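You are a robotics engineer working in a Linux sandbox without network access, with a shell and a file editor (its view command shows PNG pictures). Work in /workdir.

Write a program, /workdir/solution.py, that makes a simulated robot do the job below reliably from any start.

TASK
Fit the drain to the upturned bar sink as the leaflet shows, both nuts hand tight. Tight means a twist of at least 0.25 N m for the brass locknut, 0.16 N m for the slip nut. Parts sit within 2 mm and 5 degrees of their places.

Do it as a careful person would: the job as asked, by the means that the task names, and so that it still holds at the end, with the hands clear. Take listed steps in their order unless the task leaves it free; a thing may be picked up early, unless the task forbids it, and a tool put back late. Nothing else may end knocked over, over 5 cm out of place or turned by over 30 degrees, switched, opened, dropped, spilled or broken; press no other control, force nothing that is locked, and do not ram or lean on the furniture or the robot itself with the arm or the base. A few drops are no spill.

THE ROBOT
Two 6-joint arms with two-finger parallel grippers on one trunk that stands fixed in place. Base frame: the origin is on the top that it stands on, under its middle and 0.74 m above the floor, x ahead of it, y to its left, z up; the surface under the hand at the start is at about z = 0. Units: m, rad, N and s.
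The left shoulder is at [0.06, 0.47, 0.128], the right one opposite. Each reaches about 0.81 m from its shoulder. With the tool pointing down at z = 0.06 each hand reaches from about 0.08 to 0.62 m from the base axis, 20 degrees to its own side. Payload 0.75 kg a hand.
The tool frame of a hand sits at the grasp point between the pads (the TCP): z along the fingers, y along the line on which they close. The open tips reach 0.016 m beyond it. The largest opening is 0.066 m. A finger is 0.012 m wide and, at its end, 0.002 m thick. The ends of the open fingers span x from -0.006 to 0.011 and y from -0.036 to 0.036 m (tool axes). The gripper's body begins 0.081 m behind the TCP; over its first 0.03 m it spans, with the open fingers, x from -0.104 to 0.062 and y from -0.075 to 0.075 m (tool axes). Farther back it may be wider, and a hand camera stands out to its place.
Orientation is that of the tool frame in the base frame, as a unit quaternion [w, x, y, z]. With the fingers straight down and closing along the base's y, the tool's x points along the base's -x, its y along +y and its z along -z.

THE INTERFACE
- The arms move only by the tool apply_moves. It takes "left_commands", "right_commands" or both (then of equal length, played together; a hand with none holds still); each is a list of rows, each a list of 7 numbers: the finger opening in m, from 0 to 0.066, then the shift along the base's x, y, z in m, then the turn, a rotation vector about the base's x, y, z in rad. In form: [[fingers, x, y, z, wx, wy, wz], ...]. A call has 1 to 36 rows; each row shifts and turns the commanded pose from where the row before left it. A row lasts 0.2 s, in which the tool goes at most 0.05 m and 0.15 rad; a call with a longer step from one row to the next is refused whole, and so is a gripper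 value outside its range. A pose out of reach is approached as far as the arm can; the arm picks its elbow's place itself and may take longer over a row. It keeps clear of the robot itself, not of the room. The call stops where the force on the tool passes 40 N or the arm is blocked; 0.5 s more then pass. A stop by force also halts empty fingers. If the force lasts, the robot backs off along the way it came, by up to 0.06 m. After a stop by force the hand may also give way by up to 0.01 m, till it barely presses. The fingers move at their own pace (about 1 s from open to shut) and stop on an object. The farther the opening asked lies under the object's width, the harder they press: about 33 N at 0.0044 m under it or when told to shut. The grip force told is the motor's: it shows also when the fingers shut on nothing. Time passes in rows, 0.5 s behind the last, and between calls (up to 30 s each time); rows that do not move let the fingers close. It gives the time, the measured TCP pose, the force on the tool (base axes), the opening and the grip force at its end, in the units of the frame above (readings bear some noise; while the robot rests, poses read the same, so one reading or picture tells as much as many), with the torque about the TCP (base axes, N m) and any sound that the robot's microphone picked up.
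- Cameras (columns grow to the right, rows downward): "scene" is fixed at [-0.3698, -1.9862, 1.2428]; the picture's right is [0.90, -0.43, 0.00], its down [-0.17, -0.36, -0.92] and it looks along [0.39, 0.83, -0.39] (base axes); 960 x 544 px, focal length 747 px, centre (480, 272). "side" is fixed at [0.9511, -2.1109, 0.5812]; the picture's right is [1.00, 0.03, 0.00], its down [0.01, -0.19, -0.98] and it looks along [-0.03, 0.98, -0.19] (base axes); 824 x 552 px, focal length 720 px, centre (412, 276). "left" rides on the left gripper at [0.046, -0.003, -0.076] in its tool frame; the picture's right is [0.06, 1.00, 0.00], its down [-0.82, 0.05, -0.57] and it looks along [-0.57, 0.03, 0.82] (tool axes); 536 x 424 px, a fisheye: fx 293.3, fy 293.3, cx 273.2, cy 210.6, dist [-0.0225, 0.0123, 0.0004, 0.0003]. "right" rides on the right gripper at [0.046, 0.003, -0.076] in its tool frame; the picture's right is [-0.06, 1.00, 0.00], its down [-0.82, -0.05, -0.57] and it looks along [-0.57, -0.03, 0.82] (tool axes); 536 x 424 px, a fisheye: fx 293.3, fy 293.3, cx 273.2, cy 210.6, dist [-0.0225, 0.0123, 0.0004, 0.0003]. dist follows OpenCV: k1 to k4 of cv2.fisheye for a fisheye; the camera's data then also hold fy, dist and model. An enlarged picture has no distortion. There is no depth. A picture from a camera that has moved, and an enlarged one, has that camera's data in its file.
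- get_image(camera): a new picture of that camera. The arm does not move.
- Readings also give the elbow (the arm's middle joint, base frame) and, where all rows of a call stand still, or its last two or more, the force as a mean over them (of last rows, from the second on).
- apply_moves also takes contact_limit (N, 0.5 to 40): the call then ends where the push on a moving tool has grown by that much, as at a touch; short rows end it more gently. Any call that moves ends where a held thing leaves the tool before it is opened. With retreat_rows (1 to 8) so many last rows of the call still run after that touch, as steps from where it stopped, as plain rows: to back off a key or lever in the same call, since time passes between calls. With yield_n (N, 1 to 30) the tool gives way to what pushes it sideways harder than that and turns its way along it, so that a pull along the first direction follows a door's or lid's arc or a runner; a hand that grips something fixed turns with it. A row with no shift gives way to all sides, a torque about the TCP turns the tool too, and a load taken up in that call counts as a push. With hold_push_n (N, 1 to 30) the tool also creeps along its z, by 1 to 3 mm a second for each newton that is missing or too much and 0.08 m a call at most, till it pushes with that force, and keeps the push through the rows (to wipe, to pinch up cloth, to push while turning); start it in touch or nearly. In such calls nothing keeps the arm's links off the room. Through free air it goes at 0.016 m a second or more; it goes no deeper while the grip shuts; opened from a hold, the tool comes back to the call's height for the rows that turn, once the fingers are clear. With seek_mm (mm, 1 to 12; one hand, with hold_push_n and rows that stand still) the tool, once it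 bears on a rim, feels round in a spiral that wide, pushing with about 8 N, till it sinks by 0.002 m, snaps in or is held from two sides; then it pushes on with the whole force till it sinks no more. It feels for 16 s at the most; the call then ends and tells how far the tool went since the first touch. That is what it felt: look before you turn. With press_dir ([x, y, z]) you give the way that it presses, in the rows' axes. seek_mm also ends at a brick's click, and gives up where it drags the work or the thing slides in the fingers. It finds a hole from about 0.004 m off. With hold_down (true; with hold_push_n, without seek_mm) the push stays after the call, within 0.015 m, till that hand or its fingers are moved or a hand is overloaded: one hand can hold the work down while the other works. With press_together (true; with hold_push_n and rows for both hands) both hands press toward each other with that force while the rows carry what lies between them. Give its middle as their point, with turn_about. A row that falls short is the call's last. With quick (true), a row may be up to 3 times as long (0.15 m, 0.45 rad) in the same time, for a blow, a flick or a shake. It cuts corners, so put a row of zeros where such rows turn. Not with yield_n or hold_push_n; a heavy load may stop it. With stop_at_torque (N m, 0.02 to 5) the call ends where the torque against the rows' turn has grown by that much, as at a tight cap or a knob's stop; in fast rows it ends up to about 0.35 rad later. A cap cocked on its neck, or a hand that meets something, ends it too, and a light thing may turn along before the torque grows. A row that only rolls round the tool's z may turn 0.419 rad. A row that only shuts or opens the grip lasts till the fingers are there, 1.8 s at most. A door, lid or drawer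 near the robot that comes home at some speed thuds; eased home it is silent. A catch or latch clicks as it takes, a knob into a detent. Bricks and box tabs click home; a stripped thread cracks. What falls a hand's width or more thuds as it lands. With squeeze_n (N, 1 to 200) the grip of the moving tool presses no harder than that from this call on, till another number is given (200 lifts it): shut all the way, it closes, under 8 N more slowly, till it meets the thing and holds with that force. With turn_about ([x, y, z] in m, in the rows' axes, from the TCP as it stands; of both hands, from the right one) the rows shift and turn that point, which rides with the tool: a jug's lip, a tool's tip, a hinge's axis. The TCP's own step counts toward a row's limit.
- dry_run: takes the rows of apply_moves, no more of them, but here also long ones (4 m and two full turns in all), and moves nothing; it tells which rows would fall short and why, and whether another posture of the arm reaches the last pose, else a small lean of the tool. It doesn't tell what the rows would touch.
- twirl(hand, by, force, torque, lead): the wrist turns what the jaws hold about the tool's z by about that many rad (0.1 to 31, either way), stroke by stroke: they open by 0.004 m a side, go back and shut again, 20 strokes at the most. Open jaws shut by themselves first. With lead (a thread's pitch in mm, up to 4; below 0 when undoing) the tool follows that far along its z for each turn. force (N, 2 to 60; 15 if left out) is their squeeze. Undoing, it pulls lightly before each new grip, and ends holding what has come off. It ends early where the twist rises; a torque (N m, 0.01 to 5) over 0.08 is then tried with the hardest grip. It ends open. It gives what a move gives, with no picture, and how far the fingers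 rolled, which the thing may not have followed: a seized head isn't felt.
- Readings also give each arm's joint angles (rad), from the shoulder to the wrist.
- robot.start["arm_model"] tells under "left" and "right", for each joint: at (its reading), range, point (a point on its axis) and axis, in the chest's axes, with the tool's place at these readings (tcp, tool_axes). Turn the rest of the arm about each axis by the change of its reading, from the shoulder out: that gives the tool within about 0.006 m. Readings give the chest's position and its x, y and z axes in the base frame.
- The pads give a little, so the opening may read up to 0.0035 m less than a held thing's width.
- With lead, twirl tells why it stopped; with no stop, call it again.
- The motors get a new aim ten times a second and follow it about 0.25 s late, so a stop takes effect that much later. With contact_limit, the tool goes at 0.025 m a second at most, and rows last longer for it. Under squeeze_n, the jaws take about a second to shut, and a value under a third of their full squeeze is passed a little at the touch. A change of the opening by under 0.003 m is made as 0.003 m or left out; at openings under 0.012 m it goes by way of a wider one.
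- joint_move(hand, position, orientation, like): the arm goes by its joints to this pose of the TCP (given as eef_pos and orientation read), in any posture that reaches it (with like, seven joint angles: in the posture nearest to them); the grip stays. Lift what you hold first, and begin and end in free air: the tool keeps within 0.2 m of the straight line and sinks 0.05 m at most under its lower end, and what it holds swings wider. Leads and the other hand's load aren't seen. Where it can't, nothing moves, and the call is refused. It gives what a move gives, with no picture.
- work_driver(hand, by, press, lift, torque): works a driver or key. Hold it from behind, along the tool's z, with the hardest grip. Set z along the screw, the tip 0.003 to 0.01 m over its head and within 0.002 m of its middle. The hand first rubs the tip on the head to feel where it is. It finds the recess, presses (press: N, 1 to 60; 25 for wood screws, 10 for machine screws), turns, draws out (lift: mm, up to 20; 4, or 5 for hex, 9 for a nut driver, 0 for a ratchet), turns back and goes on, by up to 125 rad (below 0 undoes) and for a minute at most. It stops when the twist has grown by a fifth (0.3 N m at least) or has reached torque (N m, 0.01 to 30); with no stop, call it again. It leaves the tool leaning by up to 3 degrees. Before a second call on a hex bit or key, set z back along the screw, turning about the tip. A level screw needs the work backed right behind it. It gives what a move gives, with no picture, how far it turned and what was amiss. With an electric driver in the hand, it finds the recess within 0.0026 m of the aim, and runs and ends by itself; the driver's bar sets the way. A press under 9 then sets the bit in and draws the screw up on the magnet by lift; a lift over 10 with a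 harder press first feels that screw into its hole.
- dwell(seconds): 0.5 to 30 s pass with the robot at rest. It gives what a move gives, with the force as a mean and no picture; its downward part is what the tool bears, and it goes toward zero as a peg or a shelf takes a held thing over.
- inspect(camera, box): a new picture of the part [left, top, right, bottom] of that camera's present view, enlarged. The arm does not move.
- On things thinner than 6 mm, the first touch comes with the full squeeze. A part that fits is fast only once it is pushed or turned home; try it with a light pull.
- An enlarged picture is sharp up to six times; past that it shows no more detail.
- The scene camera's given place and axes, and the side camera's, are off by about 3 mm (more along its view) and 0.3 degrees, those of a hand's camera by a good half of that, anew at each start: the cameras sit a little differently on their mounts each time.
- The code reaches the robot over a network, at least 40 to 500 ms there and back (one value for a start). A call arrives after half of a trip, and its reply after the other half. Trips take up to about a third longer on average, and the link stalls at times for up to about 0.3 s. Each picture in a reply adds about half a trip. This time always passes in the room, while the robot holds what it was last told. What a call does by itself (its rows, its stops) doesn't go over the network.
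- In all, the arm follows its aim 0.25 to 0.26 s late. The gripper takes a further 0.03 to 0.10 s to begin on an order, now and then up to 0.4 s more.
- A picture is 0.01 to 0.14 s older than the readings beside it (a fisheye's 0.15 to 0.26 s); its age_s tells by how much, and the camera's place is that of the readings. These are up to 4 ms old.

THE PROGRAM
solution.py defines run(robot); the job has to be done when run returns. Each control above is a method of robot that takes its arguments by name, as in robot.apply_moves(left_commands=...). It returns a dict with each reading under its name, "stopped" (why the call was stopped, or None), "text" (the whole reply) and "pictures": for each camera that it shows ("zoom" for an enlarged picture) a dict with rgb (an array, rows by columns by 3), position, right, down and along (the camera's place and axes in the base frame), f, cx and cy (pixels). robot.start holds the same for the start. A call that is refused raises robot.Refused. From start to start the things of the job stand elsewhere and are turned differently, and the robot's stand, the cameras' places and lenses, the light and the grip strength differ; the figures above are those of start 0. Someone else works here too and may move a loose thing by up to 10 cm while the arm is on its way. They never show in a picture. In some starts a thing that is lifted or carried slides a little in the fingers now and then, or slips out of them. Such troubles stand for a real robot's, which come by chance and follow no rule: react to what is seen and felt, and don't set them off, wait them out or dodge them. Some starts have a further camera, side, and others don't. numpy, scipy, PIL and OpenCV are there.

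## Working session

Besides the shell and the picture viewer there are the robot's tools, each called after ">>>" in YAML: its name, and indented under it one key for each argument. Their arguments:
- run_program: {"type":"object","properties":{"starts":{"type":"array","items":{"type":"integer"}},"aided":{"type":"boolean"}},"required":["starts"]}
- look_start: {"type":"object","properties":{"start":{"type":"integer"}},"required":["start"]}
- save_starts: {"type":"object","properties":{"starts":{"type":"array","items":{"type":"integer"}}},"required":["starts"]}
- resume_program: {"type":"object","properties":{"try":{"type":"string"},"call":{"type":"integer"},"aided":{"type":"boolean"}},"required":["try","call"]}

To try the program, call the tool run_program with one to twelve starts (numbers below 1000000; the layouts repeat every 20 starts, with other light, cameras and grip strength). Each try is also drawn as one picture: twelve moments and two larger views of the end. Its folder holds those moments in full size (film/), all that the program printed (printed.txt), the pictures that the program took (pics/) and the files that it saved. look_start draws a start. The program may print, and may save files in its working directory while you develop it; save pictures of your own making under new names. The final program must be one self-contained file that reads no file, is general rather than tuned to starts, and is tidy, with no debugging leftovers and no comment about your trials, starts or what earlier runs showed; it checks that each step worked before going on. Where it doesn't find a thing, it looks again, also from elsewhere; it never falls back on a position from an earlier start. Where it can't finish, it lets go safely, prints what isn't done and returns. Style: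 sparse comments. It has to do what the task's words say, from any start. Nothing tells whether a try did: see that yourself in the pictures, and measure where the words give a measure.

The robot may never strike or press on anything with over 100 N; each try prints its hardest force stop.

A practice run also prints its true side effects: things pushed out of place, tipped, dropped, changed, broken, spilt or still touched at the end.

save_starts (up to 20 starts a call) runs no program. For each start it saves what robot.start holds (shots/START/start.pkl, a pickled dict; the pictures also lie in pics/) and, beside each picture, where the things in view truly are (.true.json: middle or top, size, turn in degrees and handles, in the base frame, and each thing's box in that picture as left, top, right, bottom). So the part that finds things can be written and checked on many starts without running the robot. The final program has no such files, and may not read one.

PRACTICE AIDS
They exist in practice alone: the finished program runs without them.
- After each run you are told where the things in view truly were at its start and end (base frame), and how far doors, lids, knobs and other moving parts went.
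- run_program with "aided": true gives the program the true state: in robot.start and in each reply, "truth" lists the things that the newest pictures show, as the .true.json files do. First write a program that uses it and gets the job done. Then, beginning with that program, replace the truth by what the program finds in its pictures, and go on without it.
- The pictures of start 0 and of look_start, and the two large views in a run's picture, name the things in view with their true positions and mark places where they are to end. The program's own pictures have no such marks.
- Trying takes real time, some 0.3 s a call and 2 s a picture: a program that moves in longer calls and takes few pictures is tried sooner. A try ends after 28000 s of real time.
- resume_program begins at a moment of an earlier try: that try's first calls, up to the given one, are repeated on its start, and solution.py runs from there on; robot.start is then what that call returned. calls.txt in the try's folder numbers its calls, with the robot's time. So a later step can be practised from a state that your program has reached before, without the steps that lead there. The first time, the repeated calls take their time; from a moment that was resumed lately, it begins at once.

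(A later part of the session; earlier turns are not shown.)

```bash
cd /workdir/dev; ls; wc -l m_*.py d_log.py; cat build.sh; cat m_arm.py
```

```text
a1.py
a2.py
a3.py
a4.py
a5.py
a6.py
base0.py
build.sh
c1.py
c2.py
cal.py
cam0.py
d_log.py
data.py
e1.py
e10.py
e11.py
e12.py
e13.py
e14.py
e15.py
e16.py
e17.py
e18.py
e19.py
e2.py
e20.py
e21.py
e22.py
e3.py
e4.py
e5.py
e6.py
e7.py
e8.py
e9.py
f1.py
jt.py
k1.py
k2.py
k3.py
k4.py
k5.py
lay.py
lib.py
m_arm.py
m_find.py
m_fit.py
m_hand.py
m_job.py
m_room.py
m_see.py
old
plot.py
rt.py
sc.py
sf.py
sv.py
t1.py
t2.py
t3.py
x_job.py
  265 m_arm.py
   50 m_find.py
  235 m_fit.py
   33 m_hand.py
  229 m_job.py
   85 m_room.py
  254 m_see.py
   52 d_log.py
 1203 total
#!/bin/bash
# build.sh EXP : modules + dev logging + experiment -> solution.py
cd /workdir/dev; cat $(for m in m_arm m_see m_find m_hand m_room m_job m_fit; do [ -f $m.py ] && echo $m.py; done) d_log.py $1.py > ../solution.py; python3 -m py_compile ../solution.py
from itertools import product

import cv2
import numpy as np
from numpy.lib.stride_tricks import sliding_window_view
from scipy.ndimage import maximum_filter1d
from scipy.optimize import least_squares
from scipy.spatial.transform import Rotation

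UP = np.array([0.0, 0.0, 1.0])
OPEN = 0.066
SHANK_TOP = 0.151


def frame(R, p):
    T = np.eye(4)
    T[:3, :3], T[:3, 3] = R, p
    return T


def turn(v):
    return cv2.Rodrigues(np.array(v, float))[0]


def turn_of(R):
    if R.trace() < 2.9:
        return Rotation.from_matrix(R).as_rotvec()
    v = np.array([R[2, 1] - R[1, 2], R[0, 2] - R[2, 0], R[1, 0] - R[0, 1]]) / 2
    return unit(v) * np.arcsin(np.linalg.norm(v))


def twist(A, B):
    """The shift and the turn from pose A to pose B."""
    return np.r_[B[:3, 3] - A[:3, 3], turn_of(B[:3, :3] @ A[:3, :3].T)]


def apply(T, P):
    return np.asarray(P) @ T[:3, :3].T + T[:3, 3]


def inverse(T):
    return frame(T[:3, :3].T, -T[:3, :3].T @ T[:3, 3])


def level(T, height):
    return upright([*T[:2, 3], height], heading(T))


def shifted(T, d):
    return frame(T[:3, :3], T[:3, 3] + d)


def lifted(T, height):
    return shifted(T, T[:3, 2] * height)


def unit(v):
    return v / (np.linalg.norm(v, axis=-1, keepdims=True) + 1e-12)


def angle(a, b):
    return np.arctan2(np.linalg.norm(np.cross(a, b)), a @ b)


def swing(a, b):
    """The shortest turn that takes direction a to direction b."""
    return turn(unit(np.cross(a, b)) * angle(a, b))


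def pointing(yaw, lean=0.0):
    """Tool down with its camera looking toward yaw, the fingers leaning that way."""
    return turn(UP * yaw) @ turn([0, -lean, 0]) @ np.diag([-1.0, 1.0, -1.0])


def upright(p, yaw=0.0):
    return frame(turn(UP * yaw), p)


def heading(T):
    return np.arctan2(T[1, 0], T[0, 0])


def tilt(T):
    return angle(T[:3, 2], UP)


class Failed(Exception):
    """A step did not work out; it may be tried again."""


class Arm:
    """One arm, driven in joint space so that the friction lag and the zero error of each joint can be cancelled."""

    JOINTS = [0, 1, 3, 4, 5, 6]

    def __init__(self, robot, name):
        self.robot, self.name = robot, name
        start = robot.start
        model = start["arm_model"][name]
        chest = frame(np.array(start["chest axes"]).T, start["chest position"])
        self.zero = np.array(model["at"])[self.JOINTS]
        self.limits = np.array(model["range"])[self.JOINTS]
        self.axes = unit(np.array(model["axis"])[self.JOINTS]) @ chest[:3, :3].T
        self.points = apply(chest, np.array(model["point"])[self.JOINTS])
        self.home = chest @ frame(turn(turn_of(np.array(model["tool_axes"]).T)), model["tcp"])
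        self.shoulder = self.points[1]
        self.bias, self.friction, self.opening = np.zeros(6), np.full(6, 0.7), OPEN
        self.read(start)
        self.anchor()
        if angle(self.pose[:3, 2], -UP) < 0.025:
            self.aim = self.solve(frame(swing(self.pose[:3, 2], -UP) @ self.pose[:3, :3], self.pose[:3, 3]), self.q)

    def read(self, reply):
        w, x, y, z = reply[self.name + "_orientation"]
        pose = frame(Rotation.from_quat([x, y, z, w]).as_matrix(), reply[self.name + "_eef_pos"])
        q = np.array(reply[self.name + "_joint angles"])[self.JOINTS]
        F, J = self.forward(q)
        weight = np.array([8.0, 8, 8, 1, 1, 1])
        J = J * weight[:, None]
        self.q = q + np.linalg.solve(J.T @ J + np.eye(6), J.T @ (weight * twist(F, pose))) + self.bias
        self.pose = self.forward(self.q)[0]
        self.width = reply[self.name + "_gripper_width"]
        self.force = np.array(reply[self.name + "_force"])
        self.torque = np.array(reply[self.name + "_wrist_torque"])
        self.reply = reply

    def rebias(self, bias):
        self.q, self.bias = self.q - self.bias + bias, bias
        self.pose = self.forward(self.q)[0]

    def anchor(self):
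        self.aim = self.q - self.bias
        self.slack = np.array([0.5, 0.4, 0.3, 0.5, 0.5, 0.5])

    def chain(self, q):
        """The tool's pose, and the axis and a point of each joint."""
        R, p, axes, points = np.eye(3), np.zeros(3), [], []
        for axis, point, by in zip(self.axes, self.points, q - self.zero):
            axes.append(R @ axis)
            points.append(R @ point + p)
            R = R @ turn(axis * by)
            p = points[-1] - R @ point
        return frame(R, p) @ self.home, np.array(axes), np.array(points)

    def forward(self, q):
        T, axes, points = self.chain(q)
        return T, np.vstack([np.cross(axes, T[:3, 3] - points).T, axes.T])

    def solve(self, T, q):
        q = np.array(q, float)
        for _ in range(25):
            F, J = self.forward(q)
            e = twist(F, T)
            if np.abs(e).max() < 1e-5:
                return q
            step = np.linalg.solve(J.T @ J + 1e-6 * np.eye(6), J.T @ e)
            q += step * min(1.0, 0.5 / np.abs(step).max())
        return None

    def posture(self, T):
        """Joint angles for a pose, elbow up and wrist well bent; None where it is out of easy reach."""
        wrist = T[:3, 3] - 0.2 * T[:3, 2] - self.shoulder
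        if not 0.21 < np.linalg.norm(wrist) < 0.584:
            return None
        q = np.array([np.arctan2(wrist[1], wrist[0]) * self.axes[0, 2], 0.2, 1.4, 0.0, 1.4, 0.0])
        F, J = self.forward(q)
        x = F[:3, :3].T @ swing(T[:3, 2], F[:3, 2]) @ T[:3, 0]
        q[5] = np.arctan2(x[1], x[0]) * np.sign(J[3:, 5] @ F[:3, 2])
        q = self.solve(T, q)
        if q is None:
            return None
        if q[4] < 0:
            q[3:] = q[3] + np.pi, -q[4], q[5] + np.pi
        q = (q + np.pi) % (2 * np.pi) - np.pi
        inside = (q > self.limits[:, 0] + 0.1).all() and (q < self.limits[:, 1] - 0.1).all()
        return q if inside and q[4] > 0.42 and abs(q[3]) < 1.9 and abs(q[5]) < 2.7 else None

    def nearest(self, T):
        """A pose and its joint angles, drawn in toward the shoulder or out from it until it is in reach."""
        inward = unit((self.shoulder - T[:3, 3]) * [1, 1, 0])
        for by in (0, *np.arange(0.02, 0.3, 0.02), -0.04, -0.08, -0.12):
            q = self.posture(shifted(T, inward * by))
            if q is not None:
                return shifted(T, inward * by), q
        return T, None

    def bearing(self, p):
        return np.arctan2(p[1] - self.shoulder[1], p[0] - self.shoulder[0])

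    def band(self, q):
        """How far each joint's aim has to go back before the joint follows; it grows with the load."""
        points = self.chain(q)[2]
        lever = np.hypot(*(points[4] - self.shoulder)[:2])
        return self.friction * [0.007, 0.010 + 0.087 * lever, 0.009 + 0.03 * lever, 0.005, 0.007, 0.005]

    def gauge(self):
        """Measures the friction by going to and fro."""
        middle, lag = self.q, np.zeros(6)
        for way in (1, -1, 1, -1):
            self.follow([middle + way * np.array([0.02, -0.025, 0.04, 0.04, 0.04, 0.04]) * t for t in (0.4, 0.8, 1)])
            lag += way * (self.aim - self.q) * [1, -1, 1, 1, 1, 1] / 2
        self.friction = np.clip(0.85 * lag * self.friction / self.band(middle), 0.4, [1, 1.3, 1.1, 1, 1, 1])

    def follow(self, path, **options):
        """Runs through joint angles, one set a row."""
        path = list(path)
        while path:
            q, aim, slack, rows = self.q, self.aim, self.slack, []
            turned, lag, before = q, slack * self.band(q), self.forward(aim)[0]
            while path and len(rows) < 30:
                goal = path.pop(0)
                moved = np.abs(goal - turned) > 0.0012
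                slack = np.where(moved, goal < turned, slack)
                turned = np.where(moved, goal, turned)
                new = slack * self.band(goal)
                aim, lag, q = aim + goal - q + lag - new, new, goal
                after = self.forward(aim)[0]
                step, before = twist(before, after), after
                parts = int(max(np.linalg.norm(step[:3]) / 0.049, np.linalg.norm(step[3:]) / 0.149)) + 1
                rows += [step / parts] * parts
            start = self.q
            self.rows(rows, **options)
            moved = self.q - start
            wound = np.clip(self.slack - (aim - self.aim - moved) / self.band(self.q), 0, 1)
            self.slack, self.aim = np.where(np.abs(moved) > 0.003, slack, wound), aim

    def rows(self, rows, **options):
        rows = [[self.opening, *map(float, row)] for row in rows]
        self.read(self.robot.apply_moves(**{self.name + "_commands": rows}, **options))
        if self.reply["stopped"]:
            self.anchor()
            raise Failed(f"the {self.name} arm was {self.reply['stopped']}")

    def line(self, *goals, step=0.02, **options):
        path, T, q = [], self.pose, self.q
        for goal in goals:
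            way = twist(T, goal)
            count = int(max(np.linalg.norm(way[:3]) / step, np.linalg.norm(way[3:]) / 0.11)) + 1
            for t in np.arange(1, count + 1) / count:
                q = self.solve(frame(turn(way[3:] * t) @ T[:3, :3], T[:3, 3] + way[:3] * t), q)
                if q is None or q[2] < 0.3 or q[4] < 0.2:
                    raise Failed(f"the {self.name} arm cannot reach there")
                path.append(q)
            T = goal
        self.follow(path, **options)

    def nudge(self, shift, point):
        """A small shift of a point that rides with the tool, by elbow and wrist alone: they stick least."""
        J = self.forward(self.q)[1]
        J = J[:3] + np.cross(J[3:].T, self.pose[:3, :3] @ point).T
        step = np.zeros(6)
        step[2:5] = np.linalg.solve(J[:, 2:5], shift)
        self.follow([self.q + step * t for t in (0.5, 1, 1)])

    def roll(self, by, sink=0.0, **options):
        """Turns the tool about its own z, clockwise as it looks, and moves it that far along z."""
        count = int(abs(by) / 0.4) + 1
        before = self.forward(self.aim)[0]
        after = lifted(before, sink) @ frame(turn(UP * by), np.zeros(3))
        self.rows([np.r_[before[:3, 2] * sink, before[:3, 2] * by] / count] * count, **options)
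        self.aim = self.solve(after, self.aim - [0, 0, 0, 0, 0, by])

    def fingers(self, opening, squeeze=200):
        self.opening = opening
        self.rows([np.zeros(6)], squeeze_n=squeeze)
```

```bash
cd /workdir/dev; cat m_see.py m_hand.py
```

```text
def camera_of(picture):
    axes = np.array([picture["right"], picture["down"], picture["along"]]).T
    return frame(turn(turn_of(axes)), picture["position"])


class View:
    """A hand camera's picture."""

    def __init__(self, picture, tool, mount, width):
        self.tool, self.pose, self.width = tool, tool @ mount, width
        self.eye = self.pose[:3, 3]
        self.f, self.centre = picture["f"], np.array([picture["cx"], picture["cy"]])
        self.dist = picture["dist"] if picture.get("model") == "fisheye" else None
        self.rgb = picture["rgb"]
        self.size = np.array(self.rgb.shape[1::-1])
        self.log = cv2.GaussianBlur(np.log(self.rgb.astype(np.float32) + 25), (0, 0), 0.7)

    def project(self, P):
        X = (P - self.eye) @ self.pose[:3, :3]
        if self.dist is None:
            gain = 1 / np.maximum(X[..., 2], 1e-3)
        else:
            r = np.hypot(X[..., 0], X[..., 1]) + 1e-12
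            t = np.arctan2(r, X[..., 2])
            gain = t * np.polyval([*self.dist[::-1], 1.0], t * t) / r
        return self.centre + self.f * X[..., :2] * gain[..., None]

    def sample(self, uv):
        grid = (uv - 0.5).astype(np.float32)
        return cv2.remap(self.log, grid, None, cv2.INTER_LINEAR, borderMode=cv2.BORDER_REPLICATE)

    def inside(self, uv):
        ok = ((uv > 3) & (uv < self.size - 3)).all(-1)
        return ok if self.dist is None else ok & (np.linalg.norm(uv - self.centre, axis=-1) < 305)

    def on_finger(self, P, margin=0.001):
        """Whether the line of sight through each point meets a finger, taken as a wedge."""
        eye = apply(inverse(self.tool), self.eye)
        ray = apply(inverse(self.tool), P) - eye
        hit = np.zeros(P.shape[:-1], bool)
        for side in (1, -1):
            enter, leave = np.zeros(hit.shape), np.full(hit.shape, 99.0)
            for *normal, limit in ((0, 0, 1, 0.016), (0, -side, 0, -self.width / 2),
                                   (-1, 0, 0.166, 0.0049), (1, 0, 0.166, 0.011),
                                   (0, side, 0.55, 0.011 + self.width / 2)):
                rate, room = ray @ normal, limit + margin - eye @ normal
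                t = room / np.where(np.abs(rate) < 1e-9, 1e-9, rate)
                enter = np.where(rate < 0, np.maximum(enter, t), enter)
                leave = np.where(rate < 0, leave, np.minimum(leave, t))
            hit |= enter < leave
        return hit


def circle(count):
    a = (np.arange(count) + 0.5) * 2 * np.pi / count
    return np.c_[np.cos(a), np.sin(a), 0 * a]


class Lathe:
    """A turned shape, in mm: tubes (inner r, outer r, foot z, top z), and the rims and walls that show as edges.

    tone weighs the log colour channels so that the shape stands out from what lies round it.
    """

    def __init__(self, tubes, rims, walls, tone):
        self.tubes = np.array(tubes, float) / 1000
        self.rims = np.array(rims, float) / 1000
        self.walls = np.array(walls, float).reshape(-1, 3) / 1000
        self.tone = np.array(tone, float)
        self.radius = self.tubes[:, 1].max()
        self.foot, self.top = self.tubes[:, 2].min(), self.tubes[:, 3].max()

    def at(self, height):
        """The same shape, moved along its axis."""
        z = np.array([0, 0, height, height])
        return Lathe(1000 * (self.tubes + z), 1000 * (self.rims + z[1:3]), 1000 * (self.walls + z[1:]), self.tone)

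    def hides(self, eye, P, beyond=1.0, grow=0.0):
        ray = (P - eye)[:, None]
        r0, r1, z0, z1 = (self.tubes + grow * np.array([-1, 1, -1, 1])).T
        rise = np.where(np.abs(ray[..., 2]) < 1e-9, 1e-9, ray[..., 2])
        a, b = (z0 - eye[2]) / rise, (z1 - eye[2]) / rise
        enter, leave = np.maximum(np.minimum(a, b), 0), np.minimum(np.maximum(a, b), beyond)
        flat = ray[..., :2]
        nearest = np.clip(-(flat @ eye[:2]) / ((flat * flat).sum(-1) + 1e-12), enter, leave)
        r = [np.linalg.norm(eye[:2] + flat * t[..., None], axis=-1) for t in (enter, leave, nearest)]
        return ((enter < leave) & (np.maximum(r[0], r[1]) > r0) & (r[2] < r1)).any(1)

    def lines(self, eye):
        ring = circle(64)
        P = [ring * r + UP * z for r, z in self.rims]
        tangent = [np.cross(UP, ring)] * len(P)
        for r, z0, z1 in self.walls:
            z = np.linspace(z0, z1, int((z1 - z0) / 0.003) + 3)[1:-1, None]
            for side in (1, -1):
                a = np.arctan2(eye[1], eye[0]) + side * np.arccos(min(1, r / (np.hypot(*eye[:2]) + 1e-9)))
                P.append(np.array([np.cos(a), np.sin(a), 0]) * r + UP * z)
                tangent.append(np.tile(UP, (len(z), 1)))
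        return np.concatenate(P), np.concatenate(tangent)

    def outline(self, eye):
        """Edge points, the way across each edge, and +1 or -1 where that way leaves or enters the shape."""
        P, tangent = self.lines(eye)
        across = unit(np.cross(tangent, P - eye))
        seen = ~self.hides(eye, P, grow=-0.00008)
        ahead, behind = (self.hides(eye, P + across * d, 9.0) for d in (0.0003, -0.0003))
        return P, across, behind * 1.0 - ahead, seen


class Flat:
    """Straight edges, each given by its two ends in mm and the way out of the shape."""

    def __init__(self, edges, spacing, thickness=0.0, tone=(-0.33, -0.33, -0.33)):
        self.thickness, self.tone = thickness, np.array(tone)
        P, along, out = [], [], []
        for a, b, way in np.array(edges, float) / 1000:
            t = np.linspace(0, 1, int(np.linalg.norm(b - a) / spacing) + 3)[1:-1, None]
            P.append(a + (b - a) * t)
            along.append(np.tile(b - a, (len(t), 1)))
            out.append(np.tile(way, (len(t), 1)))
        self.P, self.along, self.out = np.concatenate(P), np.concatenate(along), np.concatenate(out)

    def outline(self, eye):
        P = self.P - UP * self.thickness * (((eye - self.P) * self.out).sum(1) > 0)[:, None]
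        across = unit(np.cross(self.along, P - eye))
        return P, across, np.sign((across * self.out).sum(1)), np.ones(len(P), bool)


def finger_edges(width):
    edges = []
    for y in (500 * width, -500 * width):
        edges += [((-1.5, y, 16), (7.6, y, 16), (0, 0, 1)), ((-2.4, y, 15), (-8.2, y, -20), (-1, 0, 0)),
                  ((8.4, y, 15), (15.8, y, -8), (1, 0, 0))]
    return Flat(edges, 0.0012)


def oblong(x, y, middle, z):
    return ([((2 - x, middle + s * y, z), (x - 2, middle + s * y, z), (0, s, 0)) for s in (1, -1)] +
            [((s * x, middle - y + 1, z), (s * x, middle + y - 1, z), (s, 0, 0)) for s in (1, -1)])


def ring(thickness, tone):
    return Lathe([(24.25, 30, -thickness, 0)], [(r, z) for r in (24.25, 30) for z in (0, -thickness)], [], tone)


PADS = Flat(oblong(54.3, 15.25, 59.85, -43) + oblong(54.3, 15.25, -59.85, -43), 0.003, 0.0008)
BOARD = Flat(oblong(130, 95, 0, 0), 0.01, 0.012, (0.7, 0, -0.3))
SHANK = Lathe([(15.1, 20.5, -44.5, 0), (15.1, 22.9, -44.5, -17.7)],
              [(15.1, 0), (20.5, 0), (22.9, -17.7), (22.9, -44.5)], [(22.9, -44, -19)], (0.8, 0, -0.8))
GASKET = ring(3.1, (-0.4, -0.4, -0.2))
WASHER = ring(1.5, (1, -1, 0))
LOCKNUT = Lathe([(24, 28.7, -11.8, 0), (24, 30, -11.8, -10.8)],
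                [(24, 0), (28.7, 0), (24, -11.8), (30, -11.8)], [], (0, 0.9, -0.9))
SLIP_NUT = Lathe([(21.3, 25.5, -18.3, 0), (16.44, 25.5, -2.8, 0)],
                 [(16.44, 0), (25.5, 0), (16.44, -2.8), (25.5, -18.3)], [], (-0.3, 0, 1))
TAILPIECE = Lathe([(14.95, 15.9, -98, 0), (15, 19, -99.1, -96), (13.5, 14.5, -108, -99)],
                  [(14.95, 0), (15.9, 0), (19, -96), (19, -99.1), (15.9, -96)], [(15.9, -95, -2)], (0, 0, 0))
BORE = Lathe([(0, 14.95, -0.3, 0)], [(14.95, 0), (14.95, -0.3)], [], (-0.2, -0.2, -0.1))


def edge_profiles(view, shapes, T, others, reach, fingers):
    """For each visible edge point of the shapes at pose T, the evidence of an edge along the line across it."""
    eye = apply(inverse(T), view.eye)
    found = []
    for shape in shapes:
        P, across, sign, seen = shape.outline(eye)
        for solid in shapes:
            if solid is not shape and isinstance(solid, Lathe):
                seen = seen & ~solid.hides(eye, P, grow=0.0007)
        P, across = apply(T, P), across @ T[:3, :3].T
        for solid, place in others:
            seen = seen & ~solid.hides(apply(inverse(place), view.eye), apply(inverse(place), P), grow=0.0007)
        seen = seen & view.inside(view.project(P))
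        if fingers:
            seen &= ~view.on_finger(P)
        found.append((P[seen], across[seen], sign[seen], np.tile(shape.tone, (seen.sum(), 1))))
    P, across, sign, tone = (np.concatenate(column) for column in zip(*found))
    if len(P) < 20:
        return None
    uv = view.project(P)
    side = view.project(P + 1e-4 * np.cross(across, unit(P - view.eye))) - uv
    side = unit(side)
    normal = np.c_[side[:, 1], -side[:, 0]]
    normal *= np.sign(((view.project(P + 1e-4 * across) - uv) * normal).sum(1))[:, None]
    line = uv[:, None] + np.arange(-reach - 1, reach + 2)[:, None] * normal[:, None]
    colour = sum(view.sample(line + k * side[:, None]) for k in (-1.5, 0, 1.5)) / 3
    change = colour[:, 2:] - colour[:, :-2]
    strength = np.sqrt((change ** 2).mean(-1))
    agrees = -(change * tone[:, None]).sum(-1) * sign[:, None]
    strength *= np.where(agrees > 0, 1.0, np.where(agrees < 0, 0.35, 0.8))
    slope = np.stack([((view.project(P + 1e-5 * np.eye(3)[k]) - uv) * normal).sum(1) / 1e-5 for k in range(3)], 1)
    return strength, np.c_[slope, np.cross(P - T[:3, 3], slope)], (P, uv, normal)


def crests(strength):
    """Sub-pixel places of the local maxima along each line, and how much each counts, from 0 to 1."""
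    a, b, c = strength[:, :-2], strength[:, 1:-1], strength[:, 2:]
    worth = np.where((b >= a) & (b > c), b * b / (b * b + 0.07 ** 2), 0.0)
    place = np.arange(b.shape[1]) - b.shape[1] // 2 + 0.5 * (a - c) / np.minimum(a - 2 * b + c, -1e-9)
    return np.where(worth > 0, place, 99.0), worth


def fit(view, shapes, guess, spread, others=(), fingers=True, search=True):
    """The pose near a guess at which the shapes' edges best meet the picture's, and the share of them that do.

    spread holds how far off the guess may be: three shifts and three turns, in the base axes.
    """
    rng = np.random.default_rng(0)
    spread = np.array(spread, float) + 1e-9
    T, x = guess, np.zeros(6)

    def posed(x):
        return frame(turn(x[3:]) @ guess[:3, :3], guess[:3, 3] + x[:3])

    cover = np.diag(spread ** 2)
    for stage in range(5 if search else 0):
        seen = edge_profiles(view, shapes, T, others, 30, fingers)
        if seen is None:
            return T, 0.0
        strength, J = seen[:2]
        worth, start = crests(strength)[1].astype(np.float32), x
        for _ in range(2):
            tries = rng.multivariate_normal(np.zeros(6), cover, 700, method="eigh")
            tries[0] = 0
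            offsets = (x - start + tries) @ J.T
            blur = float(np.clip(0.3 * offsets.std(0).mean(), 0.8, 4.0))
            table = np.zeros_like(worth)
            for k in range(-int(2.5 * blur), int(2.5 * blur) + 1):
                table = np.maximum(table, np.roll(worth, k, 1) * np.exp(-0.5 * (k / blur) ** 2))
            table[:, [0, -1]] = 0
            index = np.clip(np.rint(offsets).astype(int) + table.shape[1] // 2, 0, table.shape[1] - 1)
            score = table[np.arange(len(J)), index].mean(1) - 0.003 * (((x + tries) / spread) ** 2).sum(1)
            best = tries[np.argsort(-score)[:25]]
            x = x + best[:8].mean(0)
            cover = 0.25 * cover + 0.9 * np.cov(best.T)
        T = posed(x)
    for tolerance in (2.0, 1.3, 0.9, 0.7):
        seen = edge_profiles(view, shapes, T, others, 6, fingers)
        if seen is None:
            return T, 0.0
        strength, J = seen[:2]
        place, worth = crests(strength)
        rows, step = np.arange(len(J)), np.zeros(6)
        for _ in range(4):
            weight = worth / (1 + ((place - (J @ step)[:, None]) / tolerance) ** 2) ** 2
            pick = weight.argmax(1)
            w = weight[rows, pick]
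            H = J.T @ (J * w[:, None]) + np.diag(1 / spread ** 2)
            step = np.linalg.solve(H, J.T @ (w * place[rows, pick]) - x / spread ** 2)
        x = x + step
        T = posed(x)
    return T, float((worth * (np.abs(place - (J @ step)[:, None]) < 1.0)).max(1).sum() / max(len(J), 60))


class Hand(Arm):
    """An arm with its camera, whose place on the gripper is taken from where it sees the fingertips."""

    def __init__(self, robot, name):
        super().__init__(robot, name)
        picture = robot.start["pictures"][name]
        self.told = self.mount = inverse(self.pose) @ camera_of(picture)
        self.lens = View(picture, np.eye(4), self.told, OPEN)

    def find_fingers(self):
        view = self.look()
        T, support = fit(view, [finger_edges(self.width)], view.tool, [0.002] * 3 + [0] * 3, fingers=False)
        if support > 0.6:
            self.mount = inverse(T) @ view.pose
        return support > 0.6

    def look(self, at=None, radius=0.045):
        """A wide picture, or an enlarged one of the ball round a point."""
        if at is None:
            picture = self.robot.get_image(camera=self.name)["pictures"][self.name]
        else:
            lens, at = self.lens, apply(inverse(self.pose), at)
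            half = np.clip(lens.f * radius / np.linalg.norm(at - lens.eye), 45, 205)
            middle = np.clip(lens.project(at), half + 1, lens.size - half - 1)
            box = [int(v) for v in (*(middle - half), *(middle + half))]
            picture = self.robot.inspect(camera=self.name, box=box)["pictures"]["zoom"]
        q = self.solve(camera_of(picture) @ inverse(self.told), self.q - self.bias)
        if q is not None:
            self.q = q + self.bias
            self.pose = self.forward(self.q)[0]
        return View(picture, self.pose, self.mount, self.width)
```

```bash
cd /workdir/dev; cat m_find.py m_room.py m_job.py
```

```text
def scan(view, shapes, height, yaws=(0.0,), step=0.002, count=4):
    """The likeliest upright poses of the shapes at a height, with their scores.

    The picture is unrolled round the plumb line through the camera, where going round is a mere shift.
    """
    down, round_ = np.meshgrid(np.arange(400) * 0.0033, np.arange(1080) * np.pi / 540, indexing="ij")
    rays = view.eye + 0.15 * np.dstack([np.sin(down) * np.cos(round_), np.sin(down) * np.sin(round_), -np.cos(down)])
    uv = view.project(rays)
    colour = view.sample(uv)
    colour[~view.inside(uv) | view.on_finger(rays, 0.002)] = np.nan
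    stride = max(1, round(step / 0.002))
    windows = sliding_window_view(np.tile(colour, (1, 2, 1)), 1080, axis=1)[..., ::stride]
    eye, found = UP * view.eye[2], []
    for reach, yaw in product(np.arange(0, min(0.45, 2.2 * (eye[2] - height)), step), yaws):
        T = frame(turn(UP * yaw), [reach, 0, height])
        score, known, total = 0.0, 0, 0
        for shape in shapes:
            P, across, sign, seen = shape.outline(apply(inverse(T), eye))
            keep = np.flatnonzero(seen & (sign != 0))[::2]
            sides = []
            for way in (-1, 1):
                X = apply(T, P[keep] + way * step * (sign[:, None] * across)[keep]) - eye
                row = np.rint(np.arctan2(np.hypot(X[:, 0], X[:, 1]), -X[:, 2]) / 0.0033).astype(int)
                column = np.rint(np.arctan2(X[:, 1], X[:, 0]) * 540 / np.pi).astype(int)
                sides.append(windows[np.minimum(row, 399), column % 1080])
            change = sides[0] - sides[1]
            contrast = shape.tone.astype(np.float32) @ change if shape.tone.any() else np.abs(change).mean(1)
            score = score + np.nansum(np.tanh(contrast / 0.25), 0)
            known, total = known + np.isfinite(contrast).sum(0), total + len(keep)
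        score = score / np.maximum(known, 0.7 * total + 1)
        for k in np.flatnonzero((score >= maximum_filter1d(score, 41, mode="wrap")) & (score > 0.2)):
            found.append((score[k], k * stride * np.pi / 540, T))
    best = []
    for score, bearing, T in sorted(found, key=lambda item: -item[0])[:600]:
        T = frame(turn(UP * bearing), view.eye * [1, 1, 0]) @ T
        if len(best) < count and all(np.linalg.norm(T[:3, 3] - U[:3, 3]) > 0.025 for U, _ in best):
            best.append((T, float(score)))
    return best


def stands_out(view, shape, T, others):
    """How much a ring's top differs from what lies round it in the way that its colour should, from -1 to 1."""
    inner, outer = (apply(T, circle(48) * (shape.radius + d)) for d in (-0.003, 0.006))
    seen = view.inside(view.project(outer)) & ~view.on_finger(inner) & ~view.on_finger(outer)
    for (solid, place), P in product(others, (inner, outer)):
        seen &= ~solid.hides(apply(inverse(place), view.eye), apply(inverse(place), P))
    inner, outer = view.sample(view.project(np.array([inner, outer])))
    return float(np.tanh((inner - outer)[seen] @ shape.tone / 0.25).sum() / max(seen.sum(), 12))


def grid(*axes):
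    return np.array(list(product(*axes)), float) / 1000


BODY = np.vstack([grid((-30, 0, 30), np.linspace(-75, 75, 7), (-73, -115)),
                  grid((45, 62), (-25, 0, 25), (-70, -115)),
                  grid((-55, -80, -104), (-30, 0, 30), (-84, -140))])


def finger_points(opening):
    half = 500 * opening
    return np.vstack([grid((0.166 * z - 5, 13 - 0.3 * z), np.outer((1, -1), (half, half + 11 - 0.55 * z)).flat, [z])
                      for z in (16, 5, -15, -45)])


class Room:
    """What the arms have to keep clear of, as boxes with rounded upright edges."""

    def __init__(self):
        self.solids = {}
        self.put("table", np.eye(4), 2, 2, -1, 0)
        self.put("post", np.eye(4), 0.055, 0.055, 0, 1, 0.055)

    def put(self, name, T, x, y, foot, top, corner=0.0):
        self.solids[name] = inverse(lifted(T, (foot + top) / 2)), np.array([x, y]) - corner, (top - foot) / 2, corner

    def put_round(self, name, T, radius, foot, top):
        self.put(name, T, radius, radius, foot, top, radius)

    def put_sink(self, S):
        self.put("rim", S, 0.13, 0.13, -SHANK_TOP, 0.006 - SHANK_TOP, 0.03)
        self.put("wall", S, 0.11, 0.11, -SHANK_TOP, -0.09, 0.03)
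        self.put("sink", S, 0.1, 0.1, -0.09, SHANK.foot, 0.03)
        self.put_round("shank", S, 0.023, SHANK.foot, 0)

    def put_board(self, B):
        self.put("board", B, 0.13, 0.095, -0.012, 0)
        for y in (-0.064, -0.032, 0.032, 0.064):
            self.put(f"rail {y}", shifted(B, B[:3, :2] @ [-0.083, y]), 0.0385, 0.004, 0, 0.009)
        edge = apply(B, grid((-130, 130), (-95, 95), [0]))[:, 0].max()
        back = frame(turn([0, 0.44, 0]), [edge + 0.01, B[1, 3], 0])
        self.put("leaflet", shifted(back, back[:3, 0] * 0.1), 0.1, 0.25, 0, 0.3)

    def distance(self, P, without=()):
        nearest = np.full(len(P), 9.0)
        for name, (T, half, height, corner) in self.solids.items():
            if name not in without:
                X = np.abs(apply(T, P))
                side = X[:, :2] - half
                side = np.linalg.norm(np.maximum(side, 0), axis=1) + np.minimum(side.max(1), 0) - corner
                over = X[:, 2] - height
                outside = np.hypot(np.maximum(side, 0), np.maximum(over, 0))
                nearest = np.minimum(nearest, outside + np.minimum(np.maximum(side, over), 0))
        return nearest

    def clearance(self, arm, q, points, without=()):
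        """How near the arm, and some points that ride with its tool, come to anything."""
        T, _, joints = arm.chain(q)
        links = np.vstack([np.linspace(joints[2], joints[4], 8), apply(T, [[0, 0, -0.15]])])
        d = self.distance(np.vstack([links, apply(T, points)]), without)
        d[:len(links)] -= 0.04
        return d.min()

    def route(self, arm, goal, points):
        """Joint angles, row by row, on the lowest arch that keeps well clear."""
        end = arm.posture(goal)
        if end is None:
            raise Failed(f"the {arm.name} arm cannot reach there")
        routes = []
        for height in (0.0, 0.12, 0.18, 0.24, 0.3, 0.36):
            tops = [arm.nearest(shifted(T, UP * (height - T[2, 3])))[1] for T in (arm.pose, goal) if T[2, 3] < height]
            stops = [arm.q, *(q for q in tops if q is not None), end]
            path = [q for a, b in zip(stops, stops[1:])
                    for q in np.linspace(a, b, int(np.abs((b - a) / [0.08, 0.07, 0.08, 0.13, 0.13, 0.13]).max()) + 2)[1:]]
            dense = [q for a, b in zip([arm.q] + path, path) for q in ((a + b) / 2, b)]
            clear = np.array([self.clearance(arm, q, points) for q in dense])
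            routes.append(((np.maximum(0.035 - clear, 0) ** 2).sum() + 2e-6 * len(path), clear, path))
            if clear.min() > 0.035:
                break
        _, clear, path = min(routes, key=lambda route: route[0])
        if clear.min() < min(0.003, clear[0] - 0.002):
            raise Failed(f"the {arm.name} arm has no free way there")
        return path


class Part:
    """A part, the height of its top over the shank's when it is home, and how it is held.

    The pads meet it `inset` below its top, with the fingertips at `dip`; `lean` is the most that leaves a good view.
    """

    def __init__(self, name, shape, seat, width, inset, dip, lean, opening=OPEN, wall=0.0, squeeze=14, lead=None):
        self.name, self.shape, self.seat, self.width = name, shape, seat, width
        self.inset, self.dip, self.lean, self.opening, self.wall = inset, dip, lean, opening, wall
        self.squeeze, self.lead = squeeze, UP * (shape.foot if lead is None else lead)
        self.pose = None

    def hold(self, lean):
        """Its pose in the frame of a tool that leans from its axis."""
        R, x = pointing(0, lean), 0.003 + 0.002 * lean
        z = 0.016 - (self.dip - self.inset - (0.0083 - x) * np.sin(lean)) / np.cos(lean)
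        return inverse(frame(R, -UP * self.inset - R @ [x, self.wall, z]))

    def zoom(self, hand, T):
        return hand.look(apply(T, UP * self.shape.foot / 2), max(0.045, -0.65 * self.shape.foot))


def grip(T, hold, yaw):
    """The pose of a tool that holds a round part at T."""
    return frame(swing(UP, T[:3, 2]) @ turn(UP * yaw), T[:3, 3]) @ inverse(hold)


def hold_of(tool, T):
    R = tool[:3, :3].T @ T[:3, :3]
    return frame(R @ turn(UP * np.arctan2(-R[1, 0], R[1, 1])), apply(inverse(tool), T[:3, 3]))


def spread(across, along, tip, yaw=0.0):
    return [across, across, along, tip, tip, yaw]


class Bench:
    """The two hands and what they know of the workplace."""

    def __init__(self, robot):
        self.left, self.right = Hand(robot, "left"), Hand(robot, "right")
        self.hand, self.room = self.left, Room()
        self.gasket = Part("gasket", GASKET, -0.0414, 0.0058, 0.0015, 0.005, 0.7, opening=0.024, wall=0.0271, squeeze=12)
        self.washer = Part("washer", WASHER, -0.039, 0.059, 0.001, 0.0055, 0.7)
        self.locknut = Part("locknut", LOCKNUT, -0.025, 0.0585, 0.004, 0.009, 0.7, squeeze=20)
        self.tailpiece = Part("tailpiece", TAILPIECE, 0.1, 0.0305, 0.05, 0.06, 0.8, opening=0.05, squeeze=25)
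        self.slip_nut = Part("slip nut", SLIP_NUT, 0.005, 0.0495, 0.007, 0.015, 0.62, squeeze=16, lead=-0.0028)
        self.parts = [self.gasket, self.washer, self.locknut, self.tailpiece, self.slip_nut]
        self.sink = self.board = self.held = self.hold = None
        self.stack, self.sights = {}, []

    def use(self, hand):
        if hand is not self.hand:
            self.park()
            self.hand = hand
        return hand

    def park(self):
        self.travel(frame(pointing(0), [0.3, self.hand.shoulder[1], 0.28]))

    def travel(self, goal):
        points = np.vstack([BODY, finger_points(self.hand.width)])
        if self.held:
            shape = self.held.shape
            points = np.vstack([points] + [apply(self.hold, circle(8) * shape.radius + UP * z)
                                           for z in np.linspace(shape.foot, shape.top, 3)])
        self.hand.follow(self.room.route(self.hand, goal, points))

    def face(self, point, back, yaw=0.0, lean=0.0):
        """Points the hand at something from some way back, or from as near as it gets."""
        R = pointing(self.hand.bearing(point) + yaw, lean)
        self.travel(self.hand.nearest(frame(R, point - R @ [-0.2 * back, 0, back]))[0])

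    def mark(self, part, T):
        part.pose = T
        self.room.solids.pop(part.name, None)
        if T is not None:
            self.room.put_round(part.name, T, part.shape.radius, part.shape.foot, 0)

    def mark_sink(self, S):
        self.sink = level(S, SHANK_TOP)
        self.room.put_sink(self.sink)
        for part, height in self.stack.items():
            self.mark(part, lifted(self.sink, height))

    def around(self, but=None):
        """The shapes that may hide something."""
        found = [(part.shape, part.pose) for part in self.parts if part is not but and part.pose is not None]
        return found + ([(self.held.shape, self.hand.pose @ self.hold)] if self.held not in (None, but) else [])

    def fit_sink(self, view, S, loose):
        others = [(part.shape, lifted(S, height)) for part, height in self.stack.items()]
        others += [(self.held.shape, self.hand.pose @ self.hold)] if self.held else []
        return fit(view, [PADS, SHANK], S, loose, others)

    def see_sink(self):
        """The sink as the hand sees it from where it is; None if it doesn't."""
        view, S, support = self.hand.look(), None, 0.0
        if self.sink is not None:
            S, support = self.fit_sink(view, self.sink, spread(0.007, 0.006, 0.04, 0.05))
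        if support < 0.5:
            yaw = 0.0 if self.sink is None else heading(self.sink)
            for by, (T, _) in product((0, 0.35, -0.35, 0.7, -0.7, 1.05, -1.05, 1.5), scan(view, [SHANK], SHANK_TOP, count=3)):
                T, share = self.fit_sink(view, upright(T[:3, 3], yaw + by), spread(0.005, 0.008, 0.05, 0.12))
                if share > support:
                    S, support = T, share
                if support > 0.6:
                    break
        if support > 0.35:
            S, support = self.fit_sink(self.hand.look(apply(S, -0.03 * UP), 0.09), S, spread(0.002, 0.002, 0.015, 0.015))
        note("sink", support, None if S is None else S[:3, 3] * 1e3, None if S is None else deg(S[:3, :3]))
        return S if support > 0.4 else None

    def calibrate(self, S):
        """Adds a sight of the sink, which stands level, and solves for the zero errors of all joints."""
        self.sights.append((self.hand, self.hand.q - self.hand.bias, inverse(self.hand.pose) @ S))

        def misfit(x):
            sink = upright([x[12], x[13], SHANK_TOP], x[14])
            errors = [twist(sink, hand.forward(q + (x[:6] if hand is self.left else x[6:12]))[0] @ seen)
                      for hand, q, seen in self.sights]
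            return np.r_[(np.array(errors) / ([0.001] * 3 + [0.007] * 3)).ravel(), x[:12] / np.tile([0.025] * 5 + [0.08], 2)]

        known = S if self.sink is None else self.sink
        x = least_squares(misfit, np.r_[self.left.bias, self.right.bias, known[:2, 3], heading(known)], loss="soft_l1", f_scale=2).x
        self.left.rebias(x[:6])
        self.right.rebias(x[6:12])
        self.mark_sink(upright([x[12], x[13], 0], x[14]))
        note("  cal", x[:12] * 1e3, x[12:14] * 1e3, np.degrees(x[14]), misfit(x)[-18:-12])
        self.last_misfit = misfit(x)

    def prepare(self):
        for hand in (self.right, self.left):
            self.hand = hand
            for _ in range(3):
                if hand.find_fingers():
                    break
                hand.roll(0.5)
            if hand is self.right:
                self.park()
        for x, y in ((0.28, 0.11), (0.36, 0.1), (0.2, 0.1), (0.28, 0.0), (0.3, 0.22)):
            self.face(np.array([x, y, SHANK_TOP]), 0.17)
            S = self.see_sink()
            if S is not None:
                break
        else:
            raise Failed("the sink is not to be seen")
        self.calibrate(S)
        for hand, views in ((self.left, ((0.05, 0, 0), (0.05, 1.2, 0.55), (0.05, 0, 0.55), (0.05, -1.2, 0.55))),
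                            (self.right, ((0.12, 0, 0.3), (0.07, 0.3, 0.55), (0.07, -0.3, 0.55)))):
            self.use(hand)
            for k, (back, yaw, lean) in enumerate(views):
                self.face(apply(self.sink, 0.02 * UP), back, yaw, lean)
                if k == 0:
                    hand.gauge()
                S = self.see_sink()
                if S is not None:
                    self.calibrate(S)
        note("misfit", self.last_misfit[:-12].reshape(-1, 6), "friction", self.left.friction, self.right.friction)
        self.survey()

    def survey(self):
        """Finds the board and the parts."""
        middle = self.sink[:3, 3] * [1, 1, 0] - [0.02, 0.26, 0]
        for dx, dy, yaw in ((0, 0, 0.3), (0.06, 0, 0), (-0.06, -0.05, 0.3), (0, -0.12, 0)):
            self.face(middle + [dx, dy, 0], 0.27, yaw)
            view = self.hand.look()
            if self.board is None:
                for T, _ in scan(view, [BOARD], 0.012, np.arange(0, np.pi, 0.08), 0.006, count=2):
                    T, support = fit(view, [BOARD], T, spread(0.006, 0.003, 0.015, 0.05))
                    note("board", support, T[:3, 3] * 1e3, deg(T[:3, :3]))
                    if support > 0.6:
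                        self.board = upright([*T[:2, 3], 0.012], np.arctan(T[1, 0] / T[0, 0]))
                        self.room.put_board(self.board)
                        middle = self.board[:3, 3]
                        break
            for part in self.parts:
                if part.pose is None:
                    self.spot(part, view)
            if self.board is not None and all(part.pose is not None for part in self.parts):
                return
        if self.board is None:
            raise Failed("the board is not to be seen")

    def refit(self, part, view, T, across, along):
        """Fits a part as it was thought to lie, and else as if it had tipped."""
        others = self.around(part)
        T1, support = fit(view, [part.shape], T, spread(across, along, 0.03), others)
        if support < 0.62 and part is not self.tailpiece:
            for way in ((0, 0, 0), *circle(4) * 0.3):
                guess = frame(turn(way), T[:3, 3])
                T2, share = fit(view, [part.shape], guess, spread(across + 0.001, along + 0.002, 0.1), others)
                if share > support + 0.08:
                    T1, support = T2, share - 0.04
        return T1, support

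    def spot(self, part, view, floor=0.01):
        """Looks for a part all over a wide picture, and makes sure of it in an enlarged one."""
        shapes = [TAILPIECE, BORE] if part is self.tailpiece else [part.shape]
        for T, score in scan(view, shapes, floor - part.shape.foot + 0.003):
            sight = np.linspace(view.eye, apply(T, UP * (part.shape.foot + 0.015)), 40)
            if score < 0.4 or self.room.distance(sight, [other.name for other in self.parts]).min() < -0.005:
                continue
            T, support = fit(view, [part.shape], T, spread(0.004, 0.007, 0.03), self.around(part))
            T, support = self.refit(part, part.zoom(self.hand, T), T, 0.002, 0.004)
            note("spot", part.name, score, support, T[:3, 3] * 1e3, np.degrees(tilt(T)), "err", err(part, T))
            if support > 0.5:
                self.mark(part, T)
                return True
        return False

    def search(self, part, near):
        """Looks for a part round where it was last, then all over the bench."""
        sink, board = self.sink[:3, 3], self.board[:3, 3]
        places = [near, board, board + [0.1, 0.03, 0], board + [-0.1, 0.03, 0], board + [0, -0.15, 0], sink,
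                  sink + [0.15, -0.08, 0], sink + [-0.15, -0.05, 0], sink + [0, 0.18, 0], sink + [0.15, 0.08, 0]]
        for yaw, (x, y, _) in product((0.0, 0.9), places):
            self.use(self.right if y < sink[1] - 0.1 else self.left)
            try:
                self.hand.fingers(OPEN)
                self.face(np.array([x, y, 0.03]), 0.24 if self.hand is self.right else 0.3, yaw)
            except Failed:
                continue
            view = self.hand.look()
            if self.spot(part, view) or self.hand is self.left and self.spot(part, view, SHANK_TOP + SHANK.foot):
                return
        raise Failed(f"the {part.name} is not to be seen")
```

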